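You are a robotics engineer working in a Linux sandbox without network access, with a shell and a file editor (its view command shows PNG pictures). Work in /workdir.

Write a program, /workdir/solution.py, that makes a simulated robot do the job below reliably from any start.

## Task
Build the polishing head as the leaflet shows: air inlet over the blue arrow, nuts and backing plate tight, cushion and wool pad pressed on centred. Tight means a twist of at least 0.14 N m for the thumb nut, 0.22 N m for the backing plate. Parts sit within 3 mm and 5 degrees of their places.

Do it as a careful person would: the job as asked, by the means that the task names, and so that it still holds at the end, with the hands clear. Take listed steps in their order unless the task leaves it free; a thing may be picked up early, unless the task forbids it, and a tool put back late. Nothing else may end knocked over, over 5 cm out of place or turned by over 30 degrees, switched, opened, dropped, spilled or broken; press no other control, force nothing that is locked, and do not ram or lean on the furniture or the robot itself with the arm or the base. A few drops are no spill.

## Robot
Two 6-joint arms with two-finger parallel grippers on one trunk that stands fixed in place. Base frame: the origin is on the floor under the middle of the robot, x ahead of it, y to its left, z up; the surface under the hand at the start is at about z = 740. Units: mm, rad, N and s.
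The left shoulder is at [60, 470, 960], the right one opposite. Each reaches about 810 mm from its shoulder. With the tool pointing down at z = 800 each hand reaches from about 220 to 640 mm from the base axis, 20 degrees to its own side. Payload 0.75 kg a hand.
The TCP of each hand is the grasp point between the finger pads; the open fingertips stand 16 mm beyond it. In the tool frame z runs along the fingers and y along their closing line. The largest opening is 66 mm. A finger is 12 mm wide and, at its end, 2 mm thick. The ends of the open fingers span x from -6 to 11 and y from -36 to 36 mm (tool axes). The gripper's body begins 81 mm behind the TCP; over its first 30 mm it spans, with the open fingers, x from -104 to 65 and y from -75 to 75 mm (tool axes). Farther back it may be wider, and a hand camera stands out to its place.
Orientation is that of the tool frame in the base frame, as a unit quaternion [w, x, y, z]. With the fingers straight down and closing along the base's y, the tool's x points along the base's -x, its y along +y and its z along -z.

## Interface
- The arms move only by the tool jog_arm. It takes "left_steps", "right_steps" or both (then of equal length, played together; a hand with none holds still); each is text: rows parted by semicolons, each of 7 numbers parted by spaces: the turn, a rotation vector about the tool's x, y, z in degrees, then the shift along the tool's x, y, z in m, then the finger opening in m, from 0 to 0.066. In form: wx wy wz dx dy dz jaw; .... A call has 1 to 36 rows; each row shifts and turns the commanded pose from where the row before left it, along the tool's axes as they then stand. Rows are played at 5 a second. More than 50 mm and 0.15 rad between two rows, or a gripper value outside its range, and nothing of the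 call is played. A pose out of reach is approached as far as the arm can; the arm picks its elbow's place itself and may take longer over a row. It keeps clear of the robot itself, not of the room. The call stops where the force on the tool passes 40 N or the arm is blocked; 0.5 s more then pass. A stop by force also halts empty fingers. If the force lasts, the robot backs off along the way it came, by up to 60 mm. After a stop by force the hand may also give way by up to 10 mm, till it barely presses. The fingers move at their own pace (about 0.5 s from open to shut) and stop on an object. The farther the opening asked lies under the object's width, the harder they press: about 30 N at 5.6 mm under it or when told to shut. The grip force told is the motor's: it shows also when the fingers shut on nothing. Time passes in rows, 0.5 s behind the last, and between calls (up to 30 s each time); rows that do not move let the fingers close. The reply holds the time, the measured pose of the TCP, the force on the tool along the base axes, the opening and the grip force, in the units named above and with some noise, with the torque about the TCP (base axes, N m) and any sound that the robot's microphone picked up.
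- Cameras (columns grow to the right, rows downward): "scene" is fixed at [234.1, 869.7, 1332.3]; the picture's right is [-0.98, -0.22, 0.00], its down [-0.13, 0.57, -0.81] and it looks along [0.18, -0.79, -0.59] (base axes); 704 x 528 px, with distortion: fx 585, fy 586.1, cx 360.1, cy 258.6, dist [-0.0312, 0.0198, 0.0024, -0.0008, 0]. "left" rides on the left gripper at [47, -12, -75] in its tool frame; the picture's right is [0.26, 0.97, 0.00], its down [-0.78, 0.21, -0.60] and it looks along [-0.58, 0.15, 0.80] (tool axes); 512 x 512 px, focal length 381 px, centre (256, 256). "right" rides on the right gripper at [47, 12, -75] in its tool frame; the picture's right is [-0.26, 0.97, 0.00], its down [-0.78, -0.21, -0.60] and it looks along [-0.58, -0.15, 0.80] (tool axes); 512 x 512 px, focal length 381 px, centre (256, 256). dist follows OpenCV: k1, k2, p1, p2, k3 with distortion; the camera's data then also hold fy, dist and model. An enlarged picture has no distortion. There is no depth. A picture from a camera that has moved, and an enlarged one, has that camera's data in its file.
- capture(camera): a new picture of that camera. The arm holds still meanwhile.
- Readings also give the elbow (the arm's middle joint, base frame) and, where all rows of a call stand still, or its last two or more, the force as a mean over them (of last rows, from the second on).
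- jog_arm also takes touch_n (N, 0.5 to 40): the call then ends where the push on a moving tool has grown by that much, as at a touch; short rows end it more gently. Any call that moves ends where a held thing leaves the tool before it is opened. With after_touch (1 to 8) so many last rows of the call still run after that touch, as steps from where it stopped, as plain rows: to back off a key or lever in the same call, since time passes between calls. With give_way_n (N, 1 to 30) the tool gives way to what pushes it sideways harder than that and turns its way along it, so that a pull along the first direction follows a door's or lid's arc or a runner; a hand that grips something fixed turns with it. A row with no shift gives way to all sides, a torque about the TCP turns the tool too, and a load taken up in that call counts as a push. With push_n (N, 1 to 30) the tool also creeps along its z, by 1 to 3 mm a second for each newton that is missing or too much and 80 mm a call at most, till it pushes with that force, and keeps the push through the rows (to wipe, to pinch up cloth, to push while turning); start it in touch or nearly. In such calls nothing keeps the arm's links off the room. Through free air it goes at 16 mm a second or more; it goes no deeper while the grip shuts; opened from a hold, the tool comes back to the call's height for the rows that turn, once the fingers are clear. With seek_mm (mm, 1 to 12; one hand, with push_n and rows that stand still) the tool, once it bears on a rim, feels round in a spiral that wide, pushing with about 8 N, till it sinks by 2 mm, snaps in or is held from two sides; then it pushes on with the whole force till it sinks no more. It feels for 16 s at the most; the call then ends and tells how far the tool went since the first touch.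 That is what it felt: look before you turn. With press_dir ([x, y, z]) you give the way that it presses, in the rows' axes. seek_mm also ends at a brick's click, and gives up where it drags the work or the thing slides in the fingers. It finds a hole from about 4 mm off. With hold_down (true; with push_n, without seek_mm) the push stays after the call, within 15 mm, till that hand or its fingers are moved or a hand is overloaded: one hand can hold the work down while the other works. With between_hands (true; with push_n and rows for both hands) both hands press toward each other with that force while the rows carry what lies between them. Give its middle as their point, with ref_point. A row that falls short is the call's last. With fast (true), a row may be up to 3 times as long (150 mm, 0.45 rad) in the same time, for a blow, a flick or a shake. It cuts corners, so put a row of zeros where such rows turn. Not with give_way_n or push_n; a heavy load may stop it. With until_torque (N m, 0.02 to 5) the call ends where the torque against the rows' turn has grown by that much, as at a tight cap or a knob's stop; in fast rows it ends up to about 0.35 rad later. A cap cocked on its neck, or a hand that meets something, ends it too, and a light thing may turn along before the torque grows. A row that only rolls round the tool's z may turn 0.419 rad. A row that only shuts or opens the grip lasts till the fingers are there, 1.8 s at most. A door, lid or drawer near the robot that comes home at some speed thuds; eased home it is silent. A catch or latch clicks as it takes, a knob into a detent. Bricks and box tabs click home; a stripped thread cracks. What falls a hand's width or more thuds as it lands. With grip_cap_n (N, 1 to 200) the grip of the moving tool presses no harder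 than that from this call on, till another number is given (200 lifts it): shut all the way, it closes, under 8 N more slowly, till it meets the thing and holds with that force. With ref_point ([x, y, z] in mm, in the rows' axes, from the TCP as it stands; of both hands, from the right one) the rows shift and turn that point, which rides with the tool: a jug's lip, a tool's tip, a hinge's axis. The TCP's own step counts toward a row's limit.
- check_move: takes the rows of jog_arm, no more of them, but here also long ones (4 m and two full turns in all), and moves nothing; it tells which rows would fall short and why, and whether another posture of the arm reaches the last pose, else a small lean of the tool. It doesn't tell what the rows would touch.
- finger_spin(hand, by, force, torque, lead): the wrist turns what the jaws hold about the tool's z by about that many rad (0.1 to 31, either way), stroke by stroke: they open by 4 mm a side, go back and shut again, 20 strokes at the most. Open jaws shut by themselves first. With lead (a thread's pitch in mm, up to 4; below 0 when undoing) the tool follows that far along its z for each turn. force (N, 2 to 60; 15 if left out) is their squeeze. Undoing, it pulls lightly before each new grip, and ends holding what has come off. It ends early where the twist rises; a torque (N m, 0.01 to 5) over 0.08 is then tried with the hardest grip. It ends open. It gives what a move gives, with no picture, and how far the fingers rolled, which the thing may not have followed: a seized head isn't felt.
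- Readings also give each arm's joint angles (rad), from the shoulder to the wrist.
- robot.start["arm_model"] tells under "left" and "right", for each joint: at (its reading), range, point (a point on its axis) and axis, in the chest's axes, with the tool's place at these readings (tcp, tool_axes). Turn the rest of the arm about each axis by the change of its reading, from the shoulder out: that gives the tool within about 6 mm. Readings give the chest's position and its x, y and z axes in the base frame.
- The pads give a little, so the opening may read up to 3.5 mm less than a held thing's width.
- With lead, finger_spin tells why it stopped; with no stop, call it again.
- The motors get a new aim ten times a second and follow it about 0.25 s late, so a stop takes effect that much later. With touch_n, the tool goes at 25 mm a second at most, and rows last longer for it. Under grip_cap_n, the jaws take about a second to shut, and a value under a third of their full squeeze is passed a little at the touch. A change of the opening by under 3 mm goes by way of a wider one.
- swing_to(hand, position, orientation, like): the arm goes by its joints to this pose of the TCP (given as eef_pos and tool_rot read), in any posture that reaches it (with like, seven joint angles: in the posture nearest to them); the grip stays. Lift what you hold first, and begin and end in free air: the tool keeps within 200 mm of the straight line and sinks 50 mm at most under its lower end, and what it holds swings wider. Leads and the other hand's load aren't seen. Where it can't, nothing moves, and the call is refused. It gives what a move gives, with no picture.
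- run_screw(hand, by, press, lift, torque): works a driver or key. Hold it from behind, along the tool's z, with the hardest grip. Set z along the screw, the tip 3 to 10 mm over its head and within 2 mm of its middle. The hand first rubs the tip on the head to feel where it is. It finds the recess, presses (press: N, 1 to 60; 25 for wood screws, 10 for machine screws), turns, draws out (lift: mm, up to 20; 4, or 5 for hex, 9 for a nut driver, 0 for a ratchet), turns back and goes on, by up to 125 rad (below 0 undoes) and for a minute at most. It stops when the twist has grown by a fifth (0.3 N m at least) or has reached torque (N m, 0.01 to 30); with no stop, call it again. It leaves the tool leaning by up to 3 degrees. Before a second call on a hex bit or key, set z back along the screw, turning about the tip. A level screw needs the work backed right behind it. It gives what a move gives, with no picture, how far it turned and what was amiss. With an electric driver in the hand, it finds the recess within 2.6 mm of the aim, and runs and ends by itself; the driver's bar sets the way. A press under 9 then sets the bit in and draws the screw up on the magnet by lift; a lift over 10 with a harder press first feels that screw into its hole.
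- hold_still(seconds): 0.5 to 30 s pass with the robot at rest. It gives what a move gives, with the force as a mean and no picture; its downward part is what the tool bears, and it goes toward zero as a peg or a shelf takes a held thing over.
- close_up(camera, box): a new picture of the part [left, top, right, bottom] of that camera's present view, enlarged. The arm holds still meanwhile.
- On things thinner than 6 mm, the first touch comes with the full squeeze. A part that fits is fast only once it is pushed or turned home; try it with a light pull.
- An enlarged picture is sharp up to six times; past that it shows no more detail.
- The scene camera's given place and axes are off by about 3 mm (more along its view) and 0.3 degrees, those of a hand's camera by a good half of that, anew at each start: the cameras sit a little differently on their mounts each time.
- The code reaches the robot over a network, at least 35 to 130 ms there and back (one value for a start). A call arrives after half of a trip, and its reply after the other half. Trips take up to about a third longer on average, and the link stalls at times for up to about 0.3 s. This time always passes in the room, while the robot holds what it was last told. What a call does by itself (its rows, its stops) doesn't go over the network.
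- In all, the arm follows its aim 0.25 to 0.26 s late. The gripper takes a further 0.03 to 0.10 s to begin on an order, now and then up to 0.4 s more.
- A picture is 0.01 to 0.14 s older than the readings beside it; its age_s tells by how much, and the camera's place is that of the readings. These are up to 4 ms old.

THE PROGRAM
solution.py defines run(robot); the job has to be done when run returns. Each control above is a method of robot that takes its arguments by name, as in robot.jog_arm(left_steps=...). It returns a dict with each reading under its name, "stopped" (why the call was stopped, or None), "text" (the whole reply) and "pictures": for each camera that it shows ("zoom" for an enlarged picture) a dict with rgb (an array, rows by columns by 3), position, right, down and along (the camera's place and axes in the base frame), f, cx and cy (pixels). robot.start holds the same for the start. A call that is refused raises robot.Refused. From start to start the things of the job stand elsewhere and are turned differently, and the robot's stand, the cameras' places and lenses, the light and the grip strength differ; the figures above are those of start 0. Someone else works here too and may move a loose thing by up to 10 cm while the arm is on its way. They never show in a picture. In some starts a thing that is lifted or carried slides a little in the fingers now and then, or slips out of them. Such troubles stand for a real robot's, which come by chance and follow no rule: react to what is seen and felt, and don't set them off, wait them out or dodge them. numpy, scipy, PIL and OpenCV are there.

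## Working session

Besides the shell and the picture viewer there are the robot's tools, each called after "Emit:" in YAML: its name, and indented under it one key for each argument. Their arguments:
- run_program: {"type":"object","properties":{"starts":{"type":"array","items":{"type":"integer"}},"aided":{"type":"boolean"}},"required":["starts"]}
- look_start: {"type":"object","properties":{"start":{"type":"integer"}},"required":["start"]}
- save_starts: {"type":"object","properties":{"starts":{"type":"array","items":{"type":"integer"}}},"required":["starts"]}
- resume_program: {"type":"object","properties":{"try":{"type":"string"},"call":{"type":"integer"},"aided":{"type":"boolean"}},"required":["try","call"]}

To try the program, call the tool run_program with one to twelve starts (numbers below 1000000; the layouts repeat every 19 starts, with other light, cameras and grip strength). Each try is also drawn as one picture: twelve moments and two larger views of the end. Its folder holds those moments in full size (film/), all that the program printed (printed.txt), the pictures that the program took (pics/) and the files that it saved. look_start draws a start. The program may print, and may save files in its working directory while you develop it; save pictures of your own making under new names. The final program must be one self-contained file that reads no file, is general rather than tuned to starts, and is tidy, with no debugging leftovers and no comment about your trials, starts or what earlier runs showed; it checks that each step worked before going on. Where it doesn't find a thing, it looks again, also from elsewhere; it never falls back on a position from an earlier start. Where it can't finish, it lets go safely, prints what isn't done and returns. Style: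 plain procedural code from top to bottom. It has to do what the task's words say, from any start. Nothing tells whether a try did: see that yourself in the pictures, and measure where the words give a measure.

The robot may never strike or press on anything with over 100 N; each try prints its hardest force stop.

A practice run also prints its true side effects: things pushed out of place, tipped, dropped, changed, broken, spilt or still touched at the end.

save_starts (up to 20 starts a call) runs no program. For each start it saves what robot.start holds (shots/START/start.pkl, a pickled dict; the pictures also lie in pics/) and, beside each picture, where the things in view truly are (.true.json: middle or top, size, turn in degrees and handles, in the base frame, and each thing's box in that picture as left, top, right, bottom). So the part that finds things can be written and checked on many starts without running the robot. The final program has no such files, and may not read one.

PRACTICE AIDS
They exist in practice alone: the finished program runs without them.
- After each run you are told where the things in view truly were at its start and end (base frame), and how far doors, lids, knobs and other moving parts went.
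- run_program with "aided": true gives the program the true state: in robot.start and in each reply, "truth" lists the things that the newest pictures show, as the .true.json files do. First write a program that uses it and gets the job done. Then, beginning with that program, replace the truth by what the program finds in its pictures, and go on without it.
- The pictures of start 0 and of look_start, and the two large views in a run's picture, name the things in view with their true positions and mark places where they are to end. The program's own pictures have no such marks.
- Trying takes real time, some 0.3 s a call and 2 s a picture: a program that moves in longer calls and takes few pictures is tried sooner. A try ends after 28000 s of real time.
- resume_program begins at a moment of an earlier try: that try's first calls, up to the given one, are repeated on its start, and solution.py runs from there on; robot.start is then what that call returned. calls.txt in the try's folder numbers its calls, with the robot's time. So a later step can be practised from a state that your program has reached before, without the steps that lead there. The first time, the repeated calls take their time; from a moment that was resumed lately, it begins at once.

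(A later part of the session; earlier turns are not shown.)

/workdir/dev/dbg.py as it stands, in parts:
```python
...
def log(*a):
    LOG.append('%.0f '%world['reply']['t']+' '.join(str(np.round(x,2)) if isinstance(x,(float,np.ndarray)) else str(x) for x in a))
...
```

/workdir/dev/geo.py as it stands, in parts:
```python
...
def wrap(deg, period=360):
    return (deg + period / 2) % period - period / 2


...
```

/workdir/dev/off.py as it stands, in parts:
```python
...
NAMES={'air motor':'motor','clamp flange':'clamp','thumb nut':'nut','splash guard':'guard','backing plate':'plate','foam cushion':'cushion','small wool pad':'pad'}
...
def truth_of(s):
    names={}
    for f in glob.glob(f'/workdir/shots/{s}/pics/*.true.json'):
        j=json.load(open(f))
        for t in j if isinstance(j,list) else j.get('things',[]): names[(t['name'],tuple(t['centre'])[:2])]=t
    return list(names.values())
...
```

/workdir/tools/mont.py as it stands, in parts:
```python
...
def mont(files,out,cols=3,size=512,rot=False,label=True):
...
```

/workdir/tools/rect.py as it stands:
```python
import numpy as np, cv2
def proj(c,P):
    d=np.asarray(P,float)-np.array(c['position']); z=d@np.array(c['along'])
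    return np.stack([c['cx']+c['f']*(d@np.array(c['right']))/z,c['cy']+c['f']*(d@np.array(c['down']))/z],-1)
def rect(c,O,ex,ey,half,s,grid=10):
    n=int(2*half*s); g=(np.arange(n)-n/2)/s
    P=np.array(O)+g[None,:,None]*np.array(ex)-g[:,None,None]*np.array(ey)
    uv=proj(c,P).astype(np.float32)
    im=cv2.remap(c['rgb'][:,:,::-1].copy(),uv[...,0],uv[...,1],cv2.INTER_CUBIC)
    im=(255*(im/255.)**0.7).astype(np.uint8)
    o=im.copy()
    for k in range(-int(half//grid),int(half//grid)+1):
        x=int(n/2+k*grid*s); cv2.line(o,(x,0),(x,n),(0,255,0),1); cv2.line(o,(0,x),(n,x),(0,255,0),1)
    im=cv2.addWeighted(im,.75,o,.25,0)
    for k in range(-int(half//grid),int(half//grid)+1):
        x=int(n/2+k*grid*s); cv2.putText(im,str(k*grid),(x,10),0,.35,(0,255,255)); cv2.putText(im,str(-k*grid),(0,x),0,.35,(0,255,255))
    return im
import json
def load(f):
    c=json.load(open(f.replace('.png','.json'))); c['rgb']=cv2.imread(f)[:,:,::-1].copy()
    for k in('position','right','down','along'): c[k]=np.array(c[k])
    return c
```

```bash
cd /workdir/dev; cat job.py screw.py dbg.py e_common.py e16.py off.py; echo ------; cat e13.py e14.py e15.py
```

```text
# ---------------------------------------------------------------- picking and placing

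ON_TABLE = [10, 10, 0.7, 0.3, 0.3, 10]


def safe_height(kind=None):
    """Height of the fingertips at which they, and what they hold, pass over everything."""
    return obstacles()[:, 3].max() + 25 + (KINDS[kind]['grip'] + 5 if kind else 0)


def park(hand):
    side = arms[hand]['side']
    travel(hand, tool_at([270, side * 620, world['chest'][2] + 40], side * 35, 0), world['chest'][2], 66)


def use(hand):
    """Make this hand the working one, with the other out of its way."""
    if world.get('working') not in (None, hand):
        park(world['working'])
    world['working'] = hand


def scenery(without=None):
    parts = [part for part in world['parts'] if part is not without and part['pose'] is not None]
    return [(SHAPES['flange'], world['flange'])] + shapes_of(parts, np.eye(4))


def built(without=None):
    parts = [part for part in world['parts'] if part['seated'] and part is not without]
    return [(SHAPES['flange'], np.eye(4))] + shapes_of(parts, world['flange'])


def step_to(hand, T, point):
    trim(hand, point, miss(hand, point) * [1, 1, 0.5, 1, 1, 1])
    follow(hand, [T])


def pick(part, leg):
    hand, kind = leg['hand'], part['kind']
    shape, data = SHAPES[kind], KINDS[kind]
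    above = data['height'] - data['grip']
    travel(hand, raised(grasp_pose(kind, part['pose'][:3, 3], leg['azimuth'], leg['tilt']), above + 25),
           safe_height(), opening(kind))
    call('hold_still', seconds=0.5)
    part['pose'], score = look(hand, [(shape, np.eye(4))], part['pose'], ON_TABLE, 10, scenery(part))
    grasp = grasp_pose(kind, part['pose'][:3, 3], leg['azimuth'], leg['tilt'])
    move(hand, raised(grasp, above + 6), step=10)
    log('hover', miss(hand))
    settle(hand, side=1.5, height=3, turn=1.5, tries=4)
    for T in between(arms[hand]['goal'], grasp, 8):
        step_to(hand, T, TIP)
    settle(hand, side=1.2, height=1.2, turn=1.2, tries=4)
    log('grasp', miss(hand))
    width = set_jaw(hand, 0)
    log('width', width, reading('gripper_force', hand), miss(hand))
    held = inv(tool_pose(hand)) @ part['pose']
    move(hand, raised(grasp, 25), step=10)
    call('hold_still', seconds=0.5)
    seen, score = look(hand, [(shape, np.eye(4))], tool_pose(hand) @ held, [3, 3, 3, 4, 4, 4], 3)
    log('lifted', reading('grip_width', hand), untwist(inv(held) @ inv(tool_pose(hand)) @ seen))
    return inv(tool_pose(hand)) @ seen


def set_down(hand, held, goal, entry, push=6):
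    """Lower the held part onto the tool pose goal until it bears; tells how far over it it came to rest."""
    point, forces = held[:3, 3], []
    height = (arms[hand]['goal'] @ held)[2, 3] - (goal @ held)[2, 3]
    while height > -6 - push:
        error = miss(hand, point)
        gap = height - error[2] - entry
        height -= 0.5 if 0 < gap < 3.5 and norm(error[:2]) > 0.6 else 1.5 if gap < 8 else 3
        step_to(hand, raised(goal, height), point)
        forces.append(reading('force', hand)[2])
        log('   low', height, miss(hand, point), reading('force', hand))
        if len(forces) > 3 and forces[-1] > np.median(forces[1:8]) + push:
            break
    return height - miss(hand, point)[2]


def line_up(hand, part, held, seat):
    """Look at the held part and at the work; gives the hold and the tool pose that seats the part."""
    shape = SHAPES[part['kind']]
    call('hold_still', seconds=0.5)
    seen, score = look(hand, [(shape, np.eye(4))], tool_pose(hand) @ held, [2, 2, 2, 3, 3, 3], 3)
    held = inv(tool_pose(hand)) @ seen
    W, score = look(hand, built(), world['flange'], [3, 3, 3, 0.4, 0.4, 0.5], 4, [(shape, seen)])
    log('lineup', untwist(inv(W @ seat) @ seen))
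    return held, W @ seat @ inv(held)


def inspect(hand, part, seat):
    """How the part truly lies, as a twist from its seat on the work."""
    shape = SHAPES[part['kind']]
    call('hold_still', seconds=0.5)
    W, score = look(hand, built(part), world['flange'], [3, 3, 3, 0.4, 0.4, 0.5], 4, [(shape, world['flange'] @ seat)])
    seen, score = look(hand, [(shape, np.eye(4))], W @ seat, [3, 3, 5, 3, 3, 3], 5, [(s, W @ A) for s, A in built(part)])
    log('inspect', score, untwist(inv(W @ seat) @ seen), truth(part['kind']))
    return untwist(inv(W @ seat) @ seen), seen



# ---------------------------------------------------------------- screwing
# The fingers swing round the part's upright axis, so the tool may lean where
# the arm can't reach it from straight above. A post holds what the swings need.

def swing(post, azimuth, jaw, drop=0.0):
    n = int(abs(azimuth - post['azimuth']) / (7 - post['tilt'] / 10)) + 1
    follow(post['hand'], [grasp_pose(post['kind'], post['place'] - k * drop * UP,
                                     post['azimuth'] + k * (azimuth - post['azimuth']), post['tilt'])
                          for k in np.linspace(0, 1, n + 1)[1:]], jaw)
    post.update(azimuth=azimuth, place=post['place'] - drop * UP)


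def twist_felt(post):
    hand = post['hand']
    return -np.dot(reading('torque', hand), read_pose(hand)[:3, 2]) / np.cos(np.radians(post['tilt']))


def take_post(part):
    """Bring the open fingers round a part on its thread."""
    hand, tilt, end, start = plan_strokes(part)
    kind = part['kind']
    post = dict(hand=hand, kind=kind, tilt=tilt, start=start, end=end, azimuth=start,
                jaw=KINDS[kind]['width'] + 6)
    use(hand)
    travel(hand, raised(grasp_pose(kind, part['pose'][:3, 3], start, tilt), 22), safe_height(), post['jaw'])
    error, seen = inspect(hand, part, inv(world['flange']) @ part['pose'])
    post['place'], post['error'] = seen[:3, 3], error
    for T in between(arms[hand]['goal'], grasp_pose(kind, post['place'], start, tilt), 5):
        step_to(hand, T, TIP)
    return post


def leave_post(post):
    move(post['hand'], raised(arms[post['hand']]['goal'], 22), post['jaw'], step=8)


def turn(post, degrees):
    """Turn the gripped part on clockwise."""
    swing(post, post['azimuth'] - degrees, 0, degrees / 360 * KINDS[post['kind']]['pitch'])
    if abs(reading('grip_width', post['hand']) + 1.3 - KINDS[post['kind']]['width']) > 2.5:
        raise Trouble('the fingers missed the ' + post['kind'])


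def swing_back(post):
    swing(post, post['start'], post['jaw'])
    log('back', miss(post['hand'])[:3])
    settle(post['hand'], side=1.5, height=1.5, turn=2, tries=3)


def run_down(part, turns):
    """Turn the part on by so many turns in long strokes."""
    post = take_post(part)
    left = 360 * turns
    while left > 1:
        degrees = min(left, post['start'] - post['end'])
        turn(post, degrees)
        left -= degrees
        log('stroke', miss(post['hand'])[:3], reading('grip_width', post['hand']), twist_felt(post), near_truth(part))
        swing_back(post)
    leave_post(post)
    part['pose'] = raised(part['pose'], -turns * KINDS[part['kind']]['pitch'])


def tighten(part, twist, most):
    post = take_post(part)
    felt = [0, 0]
    for step in range(most):
        if post['azimuth'] - 10 < post['end']:
            swing_back(post)
        turn(post, 10)
        felt.append(twist_felt(post))
        log(' ', post['azimuth'], reading('grip_width', post['hand']), felt[-1], reading('force', post['hand']), near_truth(part))
        if min(felt[-2:]) > twist:
            break
    leave_post(post)
    part['pose'] = raised(part['pose'], -step / 36 * KINDS[part['kind']]['pitch'])

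# ---- dev only
NAMES={'air motor':'motor','clamp flange':'clamp','thumb nut':'nut','splash guard':'guard','backing plate':'plate','foam cushion':'cushion','small wool pad':'pad'}
FITS=[0]; LOG=[]; SAVE=[True]
def truth_pose(t):
    p=np.array([*t['centre'][:2],740.]); a=0
    if t['name']=='air motor': a=t['yaw']-90; p-=rot_z(a)@[8.5,0,0]
    if t['name']=='clamp flange': a=t['yaw']+90; p-=rot_z(a)@[10,0,0]
    return pose(rot_z(a),p)
def note_fit(pic,group,fit,prior,blockers):
    FITS[0]+=1; T=fit['pose']; d=untwist(inv(prior)@T)
    LOG.append('  fit %d %.2f n%d %s'%(FITS[0],fit['score'],fit['count'],d))
    if SAVE[0]:
        im=(255*(pic['rgb'][:,:,::-1]/255.)**.7).astype(np.uint8).copy()
        P,D=edge_samples(group,T); ok=in_view(pic,group,T,P,blockers)
        for p in pixels(pic,apply(T,P[ok])): cv2.circle(im,(int(p[0]*16),int(p[1]*16)),14,(0,255,0),-1,cv2.LINE_AA,4)
        cv2.putText(im,'%d %.2f n%d'%(FITS[0],fit['score'],fit['count']),(4,500),0,.6,(0,255,255),2)
        cv2.imwrite('fit%03d.jpg'%FITS[0],im)
def log(*a):
    LOG.append('%.0f '%world['reply']['t']+' '.join(str(np.round(x,2)) if isinstance(x,(float,np.ndarray)) else str(x) for x in a))
def dump():
    open('log.txt','w').write('\n'.join(LOG)+'\n')
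def checkpoint(name):
    pickle.dump((arms,{k:v for k,v in world.items() if k not in('robot','reply')},{c:{k:v for k,v in p.items() if k not in('features','oriented')} for c,p in world['lenses'].items()}),open('ck_%s.pkl'%name,'wb'))
    log('CHECKPOINT',name,'calls',CALLS[0])
CALLS=[0]
_call=call
def call(name,**a):
    r=_call(name,**a); CALLS[0]+=1
    if r.get('stopped'): log('STOPPED',name,r['stopped'])
    for line in r['text'].split('\n'):
        if 'sound' in line.lower() or 'heard' in line.lower(): log('SOUND',line)
    if 'truth' in r: world['truth']=r['truth']
    return r
def restore(robot,path):
    a,w,l=pickle.load(open(path,'rb')); arms.update(a); world.update(w); world.update(robot=robot,reply=robot.start,lenses=l)
    for h in arms: arms[h].setdefault('commanded',forward(h,arms[h]['aim'])[0]); arms[h].setdefault('drag',arms[h]['way']*1.)
def truth(name): return [(t['centre'],{k:t[k] for k in t if k not in('name','centre','size','box','handles')}) for t in world.get('truth',[]) if NAMES.get(t['name'])==name]
def snap(name,p,half=90):
    lens=world['lenses']['scene']; C=inv(picture_pose(lens))
    z=enlarged('scene',apply(C,[np.array(p)+[x,y,z] for x in(-half,half) for y in(-half,half) for z in(0,half)]))
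    cv2.imwrite('snap_%s.jpg'%name,(255*(z['rgb'][:,:,::-1]/255.)**.7).astype(np.uint8))
def aided_survey(robot):
    TR=robot.start['truth']; F=[t for t in TR if t['name']=='mounting flange'][0]['centre']
    world.update(flange=shift(F[0],F[1],740),table=740.)
    world['parts']=[dict(kind=NAMES[t['name']],pose=truth_pose(t),seated=False) for t in TR if t['name'] in NAMES]
def extra(r): return {k:v for k,v in r.items() if not k.startswith(('left_','right_','chest','text','pictures','truth'))}
def near_truth(part): return [(t[1]['yaw'],t[1]['foot_top_z'][0],t[1]['tilt']) for t in truth(part['kind']) if norm(np.array(t[0][:2])-part['pose'][:2,3])<15]
def carry(part,seat,entry,push=6):
    while True:
        leg=plan_leg(part,world['flange']@seat); log(leg); h=leg['hand']; k=part['kind']; use(h)
        held=pick(part,leg); S=world['flange']@seat; yaw=heading(part['pose'][:3,0])+leg['turn']
        if leg['spot'] is None: break
        S=pose(rot_z(yaw),leg['spot']); travel(h,raised(S@inv(held),12),safe_height(k))
        log('down',set_down(h,held,S@inv(held),-20,4)); part['pose']=S; set_jaw(h,opening(k))
    if KINDS[k]['turn']: S=S@pose(rot_z(KINDS[k]['turn']*round((yaw-heading(S[:3,0]))/KINDS[k]['turn'])))
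    else: S=pose(rot_z(yaw),S[:3,3])
    seat=inv(world['flange'])@S
    travel(h,raised(S@inv(held),entry+15),safe_height(k))
    held,goal=line_up(h,part,held,seat)
    move(h,raised(goal,entry+12),step=10)
    log('down',set_down(h,held,goal,entry,push)); e,seen=inspect(h,part,seat)
    move(h,raised(arms[h]['goal'],-miss(h)[2]),step=10)
    set_jaw(h,KINDS[k]['width']+8); move(h,raised(arms[h]['goal'],KINDS[k]['height']-KINDS[k]['grip']+12),step=8)
    e,seen=inspect(h,part,seat); part.update(pose=S,seated=True); return e
def run(robot):
    try: main(robot)
    finally: dump()
def run(robot):
    try: main(robot)
    finally: dump()
def main(robot):
    set_up(robot); TR=robot.start['truth']; t0=time.process_time()
    world.update(working='right',flange=shift(0,0,TABLE),bare=np.zeros(CELLS.shape[:2],bool),furniture=[],
        parts=[dict(kind=k,pose=None,seated=False) for k in('motor','clamp','nut','nut','nut','guard','plate','cushion','pad')])
    wake('left'); wake('right'); find_flange(); log('FLANGE',untwist(world['flange']),[t['centre'] for t in TR if t['name']=='mounting flange'])
    for h in sorted(HANDS,key=lambda h:h!=world['working']): calibrate(h)
    find_parts(8)
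    F=[t['centre'] for t in TR if t['name']=='mounting flange'][0]; G=shift(F[0],F[1],740)@inv(world['flange'])
    for p in world['parts']:
        if p['pose'] is None: log('PART MISSING',p['kind']); continue
        c=[untwist(inv(truth_pose(t))@G@p['pose']) for t in TR if NAMES.get(t['name'])==p['kind']]; d=min(c,key=lambda d:norm(d[:2]))
        log('PART',p['kind'],d[:2],wrap(d[5],KINDS[p['kind']]['turn'] or 1e-9))
    checkpoint('found'); log('cpu',time.process_time()-t0)
import time
import sys,json,pickle,glob,time
for f in('geo','head0','shapes','fit','models','arm','plan'): exec(open('/workdir/dev/%s.py'%f).read())
_v=open('/workdir/dev/vis.py').read(); exec(_v[_v.index('def overlay'):])
NAMES={'air motor':'motor','clamp flange':'clamp','thumb nut':'nut','splash guard':'guard','backing plate':'plate','foam cushion':'cushion','small wool pad':'pad'}
def truth_pose(t):
    p=np.array([*t['centre'][:2],740.]); a=0
    if t['name']=='air motor': a=t['yaw']-90; p-=rot_z(a)@[8.5,0,0]
    if t['name']=='clamp flange': a=t['yaw']+90; p-=rot_z(a)@[10,0,0]
    return pose(rot_z(a),p)
def truth_of(s):
    names={}
    for f in glob.glob(f'/workdir/shots/{s}/pics/*.true.json'):
        j=json.load(open(f))
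        for t in j if isinstance(j,list) else j.get('things',[]): names[(t['name'],tuple(t['centre'])[:2])]=t
    return list(names.values())
class Fake:
    def __init__(s,n): s.start=pickle.load(open(f'/workdir/shots/{n}/start.pkl','rb'))
------
def main(robot):
    set_up(robot); aided_survey(robot)
    for h,sg in (('left',1),('right',-1)):
        arm=arms[h]; use(h)
        if sg==1: park('right')
        travel(h,tool_at([440,sg*165,900],outward(h,[440,sg*165]),10),900)
        measure_friction(h)
        def show(*a): log(*a,miss(h)[:3],1000*(arm['aim']-read_joints(h)),arm['way'])
        for tilt,P in ((0,[470,sg*135,865.]),(0,[350,sg*300,865.]),(36,[530,sg*20,865.])):
            span=180 if tilt<30 else 28
            post=dict(hand=h,kind='nut',tilt=tilt,start=outward(h,P)+span/2,place=np.array(P)); post['azimuth']=post['start']
            travel(h,grasp_pose('nut',post['place'],post['start'],tilt),900); show('arrive')
            for k in range(2):
                for az,jaw in((post['start']-span,20),(post['start'],26)):
                    swing(post,az,jaw); show('t',tilt)
            for k in range(4): move(h,raised(arm['goal'],3),step=30); show('up')
            for k in range(4): move(h,raised(arm['goal'],-3),step=30); show('dn')
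def main(robot):
    restore(robot,'/workdir/runs/023_start4/ck_cushion.pkl'); CALLS[0]=742
    P={p['kind']:p for p in world['parts']}
    P['plate']['pose'][2,3]=740+91.7; P['cushion']['pose'][2,3]=740+121.7
    global look
    _look=look; keep=[]
    def look(hand,group,T,*a,**k):
        global enlarged
        _e=enlarged
        def enlarged(c,Pp):
            pic=_e(c,Pp); keep.append(({k:v for k,v in pic.items()},inv(camera_pose(hand))@T,camera_pose(hand),reading('grip_width',hand),arms[hand]['eye'],group[0][0] is SHAPES['pad'])); return pic
        r=_look(hand,group,T,*a,**k); enlarged=_e; return r
    try:
        log('E',carry(P['pad'],shift(0,0,133.7),2,12)); log(truth('pad')); snap('pad',[490,170,840],60)
    finally: pickle.dump(keep,open('keep.pkl','wb'))
    log(extra(world['reply']))
    checkpoint('pad')
    park('left'); snap('end',[490,170,840],60)
VIEWS=((530,110,-12),(420,430,-12),(330,30,-12),(660,350,-5))
def main(robot):
    set_up(robot); aided_survey(robot); keep=[]; t0=time.process_time()
    park('right')
    for h in HANDS:
        use(h); s=arms[h]['side']
        for k,(x,y,tilt) in enumerate(VIEWS):
            p=np.array([x,s*y,TABLE]); travel(h,within_reach(h,view_pose(h,p,outward(h,p),tilt,420),575),TABLE+280)
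            if k==0: measure_friction(h); log('eye',find_eye(h))
            call('hold_still',seconds=0.5)
            keep.append((h,picture(h),read_pose(h),read_joints(h),camera_pose(h)))
        calibrate(h)
    out=[(h,pic,C,true_from_read(h,r,q,arms[h]['error'])@arms[h]['eye'],arms[h]['eye']) for h,pic,r,q,C in keep]
    pickle.dump(out,open('survey.pkl','wb')); checkpoint('cal'); log('cpu',time.process_time()-t0, arms['left']['error'],arms['right']['error'])
import time
```

View /workdir/start0/pics/000_scene.png

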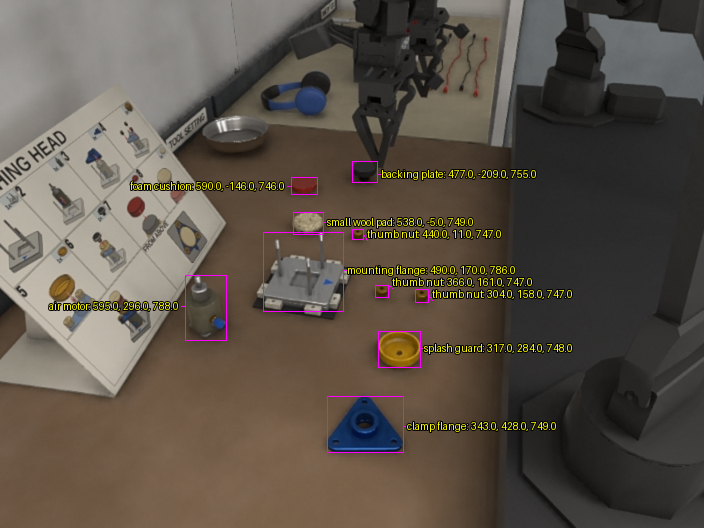

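```bash
cd /workdir/runs; ls -d 02[4-6]*; for d in 026_start0 026_start2 026_start12; do echo == $d; grep -v "^  fit" $d/log.txt | cut -c1-150 | grep -v calib | head -50; done; ls 026_start0 | head -70 | tr '\n' ' '
```

```text
024_start4
025_start1
025_start13
025_start16
025_start5
025_start8
025_start9
026_start0
026_start10
026_start11
026_start12
026_start2
026_start3
== 026_start0
16 friction [ 2.98 14.81  5.51  4.02  2.52  1.99] [ 0.91  9.9   0.37 -1.38 -2.19  2.42]
36 friction [ 3.21 12.96 12.2   2.69  2.04  3.66] [ 3.21 13.77 -5.55 -7.24  3.56  3.31]
42 identify flange [477.38 120.01 740.  ] 0.29 1
46 identify flange [472.98 127.55 740.  ] 0.26 0
63 identify flange [457.84 167.34 740.  ] 0.53 1
63 FLANGE [467.09 165.42 740.     0.     0.    -0.99] [[490.0, 170.0, 786.0]]
153 identify motor [343.06  23.89 740.9 ] 0.0 0
153 identify motor [606.58 300.55 740.9 ] 0.52 1
153 identify nut [446.11  17.72 740.9 ] 0.81 1
153 identify plate [ 484.14 -202.02  740.9 ] 0.56 1
153 identify cushion [ 595.6  -138.15  740.9 ] 0.82 1
153 identify pad [542.98   4.16 740.9 ] 0.33 1
153 identify pad [806.29  55.31 740.9 ] 0.04 1
158 identify clamp [341.35 424.27 740.9 ] 0.79 1
158 identify nut [308.27 165.8  740.9 ] 0.78 1
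158 identify nut [370.88 168.9  740.9 ] 0.8 1
158 identify guard [321.68 293.   740.9 ] 0.88 1
158 identify pad [542.36   5.01 740.9 ] 0.35 1
177 identify pad [544.75   3.02 740.9 ] 0.53 1
188 PART motor [-0.79 -1.53] -1.55
188 PART clamp [2.68 1.15] -0.11
188 PART nut [0.8 0.2] 0.0
188 PART nut [-0.11  0.79] 0.0
188 PART nut [0.62 1.08] -0.0
188 PART guard [0.59 0.91] 0.0
188 PART plate [0.75 0.76] -0.0
188 PART cushion [1.69 0.51] -0.0
188 PART pad [ 2.26 -0.07] -0.0
188 CHECKPOINT found calls 128
188 cpu 17.1
== 026_start2
15 friction [ 2.04 13.18  8.22  3.76  2.2   0.85] [ 2.6  13.48 -6.5  -6.55  0.25  1.5 ]
36 friction [ 2.32 15.74  5.21  3.57  5.39  1.21] [-3.05  4.92  5.39  7.41 -4.69 -2.46]
41 identify flange [464.39 -96.7  740.  ] 0.34 1
50 identify flange [ 750.58 -532.18  740.  ] 0.07 0
50 identify flange [ 858.01 -538.57  740.  ] 0.14 0
63 identify flange [487.21 -34.15 740.  ] 0.29 1
67 identify flange [492.64 -38.64 740.  ] 0.69 1
67 FLANGE [505.12 -45.63 740.     0.     0.     1.85] [[490.0, -80.0, 786.0]]
156 identify motor [ 498.83 -212.96  741.06] 0.67 0
156 identify clamp [631.78 158.27 741.06] 0.78 1
156 identify nut [356.77 -40.91 741.06] 0.74 1
156 identify nut [ 595.53 -177.49  741.06] 0.8 1
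156 identify nut [493.72  78.83 741.06] 0.84 1
156 identify plate [ 387.49 -123.18  741.06] 0.61 1
156 identify cushion [ 288.58 -134.34  741.06] 0.79 1
156 identify pad [ 405.9  -372.6   741.06] 0.34 1
161 identify motor [ 493.23 -207.06  741.06] 0.51 0
161 identify guard [461.07 195.71 741.06] 0.91 1
166 identify motor [ 408.39 -284.08  741.06] 0.0 0
166 identify motor [ 389.43 -666.38  741.06] 0.05 0
166 identify pad [ 400.73 -375.99  741.06] 0.51 1
170 identify motor [ 504.25 -213.46  741.06] 0.61 0
180 identify motor [ 513.43 -207.5   741.06] 0.28 0
184 identify motor [ 502.83 -214.77  741.06] 0.58 0
189 identify motor [459.48 524.83 741.06] 0.07 0
193 identify motor [546.99 522.15 741.06] 0.08 0
193 identify motor [866.71 523.87 741.06] 0.6 0
198 identify motor [486.04   8.52 741.06] 0.0 0
205 identify motor [300.64 552.52 741.06] 0.0 0
205 identify motor [672.9  518.61 741.06] 0.09 0
209 identify motor [403.22 520.96 741.06] 0.1 0
220 identify motor [ 501.3  -215.43  741.06] 0.63 0
228 identify motor [ 506.59 -204.2   741.06] 0.67 0
239 identify motor [ 501.91 -212.43  741.06] 0.62 0
243 identify motor [ 501.47 -211.9   741.06] 0.62 0
247 identify motor [ 504.29 -214.33  741.06] 0.73 1
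247 PART motor [-0.69 -1.05] -3.11
247 PART clamp [1.11 1.46] 0.16
247 PART nut [-0.43  0.95] -0.0
247 PART nut [0.12 1.25] 0.0
247 PART nut [0.02 1.19] 0.0
247 PART guard [-0.17 -0.3 ] -0.0
247 PART plate [-0.42  0.84] 0.0
247 PART cushion [-0.39  0.77] -0.0
247 PART pad [0.47 2.54] -0.0
247 CHECKPOINT found calls 182
247 cpu 22.15
== 026_start12
16 friction [ 2.34 13.75  7.75  2.53  3.76  1.86] [-1.18  6.98  2.67  2.82 -1.84  0.02]
37 friction [ 1.06 16.19  3.57  3.66  5.17  1.61] [ 2.57 10.34 -3.55 -7.33 -0.37  3.14]
42 identify flange [489.07  52.09 740.  ] 0.75 1
42 FLANGE [499.39  60.4  740.     0.     0.     0.1 ] [[490.0, 70.0, 786.0]]
131 identify motor [340.69  87.7  738.69] 0.6 0
131 identify cushion [630.56 104.33 738.69] 0.89 1
131 identify pad [ 562.32 -170.12  738.69] 0.44 1
135 identify motor [340.29  88.1  738.69] 0.71 0
135 identify nut [365.86   4.82 738.69] 0.8 1
135 identify nut [441.87 -98.87 738.69] 0.9 1
135 identify nut [ 406.34 -179.49  738.69] 0.89 1
135 identify plate [507.13 210.47 738.69] 0.56 1
135 identify pad [ 563.01 -171.1   738.69] 0.39 1
142 identify motor [369.77 660.8  738.69] 0.11 0
142 identify motor [768.4  676.35 738.69] 0.08 0
142 identify clamp [660.2  346.74 738.69] 0.77 1
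142 identify guard [357.84 405.23 738.69] 0.93 1
156 identify pad [ 560.66 -168.78  738.69] 0.59 1
159 identify motor [340.54  90.78 738.69] 0.74 0
164 identify motor [ 397.13 -281.53  738.69] 0.0 0
164 identify motor [ 423.74 -249.74  738.69] 0.0 0
168 identify motor [ 546.06 -528.66  738.69] 0.1 0
168 identify motor [ 821.32 -167.7   738.69] 0.09 0
175 identify motor [ 283.78 -115.69  738.69] 0.0 0
175 identify motor [341.87  91.2  738.69] 0.72 0
179 identify motor [168.97 -95.23 738.69] 0.0 0
179 identify motor [340.25  92.87 738.69] 0.69 0
179 identify motor [163.72 294.01 738.69] 0.03 0
185 identify motor [ 448.56 -547.46  738.69] 0.08 0
189 identify motor [ 665.75 -540.99  738.69] 0.08 0
200 identify motor [340.42  87.98 738.69] 0.63 0
200 identify motor [419.45 312.66 738.69] 0.0 0
200 identify motor [435.83 418.01 738.69] 0.0 0
200 identify motor [477.95 345.85 738.69] 0.0 0
200 identify motor [648.13 485.89 738.69] 0.0 0
204 identify motor [339.19  88.79 738.69] 0.71 1
204 PART motor [-1.05  1.18] -7.07
204 PART clamp [-0.45 -0.14] 0.01
204 PART nut [1.09 0.31] 0.0
204 PART nut [ 0.88 -0.75] 0.0
204 PART nut [ 0.97 -0.51] -0.0
204 PART guard [-1.93  0.52] 0.0
204 PART plate [0.83 0.93] -0.0
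204 PART cushion [0.9  0.95] 0.0
204 PART pad [ 2.26 -0.1 ] -0.0
204 CHECKPOINT found calls 151
204 cpu 19.04
calls.txt ck_found.pkl film film.png fit001.jpg fit002.jpg fit003.jpg fit004.jpg fit005.jpg fit006.jpg fit007.jpg fit008.jpg fit009.jpg fit010.jpg fit011.jpg fit012.jpg fit013.jpg fit014.jpg fit015.jpg fit016.jpg fit017.jpg fit018.jpg fit019.jpg fit020.jpg fit021.jpg fit022.jpg fit023.jpg fit024.jpg fit025.jpg fit026.jpg fit027.jpg fit028.jpg fit029.jpg fit030.jpg fit031.jpg fit032.jpg fit033.jpg fit034.jpg log.txt pics printed.txt solution.py 
```

```bash
cd /workdir; cat dev/vis.py | head -70; cat tools/mont.py; python3 - <<'E'
import sys; sys.path.insert(0,'dev')
exec(open('dev/off.py').read())
for s in range(19):
    T=truth_of(s)
    print(s,' '.join('%s(%d,%d%s)'%(NAMES.get(t['name'],'F')[:3],t['centre'][0],t['centre'][1],(',%d'%wrap(t['yaw']-90) if t['name']=='air motor' else '')) for t in sorted(T,key=lambda t:t['name'])))
E
```

```text
import sys,json,pickle,glob
from scipy.spatial import ConvexHull
for f in('geo','shapes','fit','models0','kin0','models1'): exec(open('/workdir/dev/%s.py'%f).read())
sys.path.insert(0,'/workdir/tools')
from mont import mont
from rect import load
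np.set_printoptions(precision=2,suppress=True,linewidth=200)
def cam_pose(c):
    U,_,V=np.linalg.svd(np.c_[c['right'],c['down'],c['along']]); return pose(U@V,c['position'])
def read_pose(h,r):
    q=r[h+'_tool_rot']; return pose(Rotation.from_quat([q[1],q[2],q[3],q[0]]).as_matrix(),r[h+'_eef_pos'])
def mount(h):
    s=-1 if h=='left' else 1
    z=unit([-47,-s*12.,65]); x=unit([-s*12,47.,0]); return pose(np.c_[x,np.cross(z,x),z],[47,s*12,-75])
def overlay(pic,group,T,blockers=(),k=2,crop=True,im=None):
    if im is None: im=cv2.resize((255*(pic['rgb'][:,:,::-1]/255.)**.7).astype(np.uint8),None,fx=k,fy=k,interpolation=cv2.INTER_CUBIC)
    P,D=edge_samples(group,T); ok=in_view(pic,group,T,P,blockers)
    u=(pixels(pic,apply(T,P[ok]))+.5)*k-.5
    for p in u: cv2.circle(im,(int(p[0]*16),int(p[1]*16)),14,(0,255,0),-1,cv2.LINE_AA,4)
    if crop and len(u):
        c=(u.min(0)+u.max(0))/2; h=(u.max(0)-u.min(0)).max()/2+15*k
        im=cv2.getRectSubPix(im,(int(2*h),int(2*h)),tuple(c))
    return im
def plot(xs,ys,title='',w=300,h=240,line=False):
    im=np.full((h,w,3),255,np.uint8); xs=[np.array(x,float) for x in xs]; ys=[np.array(y,float) for y in ys]
    X=np.concatenate(xs);Y=np.concatenate(ys); x0,x1,y0,y1=X.min(),X.max()+1e-9,Y.min(),Y.max()+1e-9
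    f=lambda x,y:(int(35+(x-x0)/(x1-x0)*(w-45)),int(h-20-(y-y0)/(y1-y0)*(h-40)))
    if x0<0<x1: cv2.line(im,f(0,y0),f(0,y1),(200,200,200))
    if y0<0<y1: cv2.line(im,f(x0,0),f(x1,0),(200,200,200))
    for x,y,c in zip(xs,ys,[(200,0,0),(0,140,0),(0,0,220),(0,0,0),(200,0,200),(0,160,220)]):
        for i,(a,b) in enumerate(zip(x,y)):
            cv2.circle(im,f(a,b),2,c,-1)
            if line and i: cv2.line(im,f(a,b),f(x[i-1],y[i-1]),c)
    for t,p in((title,(50,12)),('%.4g'%y1,(0,24)),('%.4g'%y0,(0,h-20)),('%.4g'%x0,(30,h-5)),('%.4g'%x1,(w-45,h-5))): cv2.putText(im,t,p,0,.38,(0,0,0))
    return im
def grid(ims,cols,out):
    ims=list(ims)
    while len(ims)%cols: ims.append(ims[0]*0)
    cv2.imwrite(out,np.vstack([np.hstack(ims[i:i+cols]) for i in range(0,len(ims),cols)]))
def adjust(maker,d,free,views,reaches=(3,3,2,2,1.5,1.5),sig=None):
    """views: list of [pic,T,blockers(,prior,sigma)]; fits the dims in free and the poses."""
    d=dict(d); d0=dict(d)
    for reach in reaches:
        G=[(maker(d),np.eye(4))]; Gs=[[(maker({**d,k:d[k]+.01}),np.eye(4))] for k in free]
        H=np.eye(len(free))*.3; g=-.3*np.array([d[k]-d0[k] for k in free]); keep=[]
        for v in views:
            pic,T,bl=v[:3]; P,D=edge_samples(G,T); ok=in_view(pic,G,T,P,bl); P,D=P[ok],D[ok]
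            z=max(1,pic['f']/norm(T[:3,3])/4)
            u,n=image_normals(pic,T,P,D); off,w=match_edges(pic,u,n,reach*z)
            w=w/(1+(off/(reach*z/3))**2)/z**2
            A=np.stack([((pixels(pic,apply(T@twist(e),P))-u)*n).sum(1)/.01 for e in np.eye(6)*.01],1)
            B=np.stack([((pixels(pic,apply(T,edge_samples(g2,T)[0][ok]))-u)*n).sum(1)/.01 for g2 in Gs],1)
            AA=A.T@(w[:,None]*A)+np.eye(6)*1e-3; a=A.T@(w*off)
            if len(v)>3: AA+=np.diag(1/np.array(v[4],float)**2); a-=untwist(inv(v[3])@T)/np.array(v[4],float)**2
            AB=A.T@(w[:,None]*B); Ai=np.linalg.inv(AA)
            H+=B.T@(w[:,None]*B)-AB.T@Ai@AB; g+=B.T@(w*off)-AB.T@Ai@a; keep.append((Ai,a,AB))
        x=np.linalg.solve(H,g)
        for k,e in zip(free,x): d[k]+=e
        for v,(Ai,a,AB) in zip(views,keep): v[1]=v[1]@twist(Ai@(a-AB@x))
    print({k:round(float(d[k]),2) for k in free}); return d
import sys, cv2, numpy as np
def mont(files,out,cols=3,size=512,rot=False,label=True):
    ims=[]
    for f in files:
        im=cv2.imread(f) if isinstance(f,str) else f
        if rot: im=im[::-1,::-1]
        s=size/max(im.shape[:2]); im=cv2.resize(im,None,fx=s,fy=s,interpolation=cv2.INTER_AREA if s<1 else cv2.INTER_CUBIC)
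        c=np.zeros((size,size,3),np.uint8); c[:im.shape[0],:im.shape[1]]=im[:size,:size]
        if label and isinstance(f,str): cv2.putText(c,'/'.join(f.split('/')[-3:]).replace('/pics','').replace('.png',''),(3,12),0,0.4,(0,255,255),1)
        ims.append(c[:im.shape[0]] )
    h=max(i.shape[0] for i in ims)
    ims=[np.pad(i,((0,h-i.shape[0]),(0,0),(0,0))) for i in ims]
    while len(ims)%cols: ims.append(np.zeros_like(ims[0]))
    cv2.imwrite(out,np.vstack([np.hstack(ims[i:i+cols]) for i in range(0,len(ims),cols)]))
if __name__=='__main__':
    a=sys.argv[1:]
    rot='-r' in a
    a=[x for x in a if x!='-r']
    mont(a[3:],a[0],int(a[1]),int(a[2]),rot)
0 mot(595,296,150) pla(477,-209) cla(343,428) cus(590,-146) F(490,170) pad(538,-5) gua(317,284) nut(366,161) nut(440,11) nut(304,158)
1 mot(341,15,30) pla(485,-306) cla(329,203) cus(263,-196) F(490,-80) pad(620,-163) gua(586,220) nut(477,124) nut(558,68) nut(458,-391)
2 mot(491,-222,-135) pla(381,-124) cla(638,165) cus(281,-135) F(776,-164) F(490,-80) pad(393,-380) gua(454,194) nut(588,-179) nut(487,77) nut(350,-42)
3 mot(626,87,66) pla(608,282) cla(377,371) cus(522,-67) F(490,120) pad(538,-182) gua(741,380) nut(456,-220) nut(391,292) nut(298,-46)
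4 mot(346,194,-77) pla(545,339) cla(421,434) cus(573,3) F(490,170) pad(472,-115) gua(611,218) nut(381,115) nut(567,81) nut(431,-15)
5 mot(300,241,-36) pla(590,-204) cla(313,72) cus(480,-454) F(772,93) F(490,20) pad(380,-105) gua(457,356) nut(522,-140) nut(568,-79) nut(528,-93)
6 mot(602,255,149) pla(540,-252) cla(454,395) cus(613,9) F(490,120) pad(518,-167) gua(338,227) nut(455,-68) nut(344,52) nut(379,-137)
7 mot(440,247,39) pla(401,-34) cla(457,417) cus(618,55) F(490,120) pad(567,-179) gua(578,407) nut(310,237) nut(522,-54) nut(588,-19)
8 mot(590,-59,55) pla(534,209) cla(663,388) cus(405,-37) F(490,70) pad(303,-102) gua(345,72) nut(484,-111) nut(493,-180) nut(628,-203)
9 mot(415,348,-84) pla(475,-18) cla(609,176) cus(615,-127) F(490,120) pad(505,-224) gua(525,309) nut(608,76) nut(397,-28) nut(507,241)
10 mot(342,68,134) pla(514,4) cla(544,322) cus(506,-230) F(780,204) F(490,120) pad(440,-102) gua(430,280) nut(512,-84) nut(562,205) nut(380,-189)
11 mot(361,54,-73) pla(618,141) cla(605,258) cus(430,-125) F(490,70) pad(561,-181) gua(342,224) nut(538,-64) nut(556,167) nut(590,74)
12 mot(333,81,-132) pla(504,213) cla(666,339) cus(629,105) F(490,70) pad(562,-169) gua(355,404) nut(363,5) nut(440,-97) nut(405,-178)
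13 mot(425,283,1) pla(454,202) cla(549,404) cus(519,-126) F(490,20) pad(515,-384) gua(553,254) nut(658,-145) nut(385,-157) nut(514,-246)
14 mot(355,127,79) pla(551,-184) cla(427,315) cus(448,-328) F(490,70) pad(612,-284) gua(593,197) nut(380,-31) nut(570,-93) nut(573,-39)
15 mot(481,286,17) pla(376,77) cla(507,424) cus(616,159) F(490,120) pad(515,-151) gua(339,175) nut(396,3) nut(396,-44) nut(608,238)
16 mot(640,243,136) pla(502,44) cla(526,147) cus(491,-336) F(796,-179) F(490,-80) pad(508,-242) gua(645,99) nut(407,49) nut(381,-287) nut(400,-171)
17 mot(348,99,30) pla(492,42) cla(474,386) cus(618,75) F(490,170) pad(491,-238) gua(612,419) nut(587,321) nut(553,56) nut(541,-62)
18 mot(365,410,-156) pla(484,30) cla(542,497) cus(375,47) F(490,170) pad(531,-177) gua(539,304) nut(636,-93) nut(534,-106) nut(607,-223)
```

```bash
cd /workdir/runs; python3 - <<'E'
import re,glob,sys
sys.path.insert(0,'/workdir/tools')
from mont import mont
fs=[];ps=[]
for d in sorted(glob.glob('026_*')):
    L=open(d+'/log.txt').read().split('\n'); n=0;m=0
    for i,l in enumerate(L):
        if 'identify motor' in l and float(l.split()[-2])>0.45 and n<3:
            k=int(L[i-1].split()[1]); fs.append('%s/fit%03d.jpg'%(d,k)); n+=1
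        if 'identify pad' in l and float(l.split()[-2])>0.25 and m<2:
            k=int(L[i-1].split()[1]); ps.append('%s/fit%03d.jpg'%(d,k)); m+=1
mont(fs[:15],'/tmp/m1.png',5,360); mont(ps[:10],'/tmp/m2.png',5,360)
E
```

```text
(no output)
```

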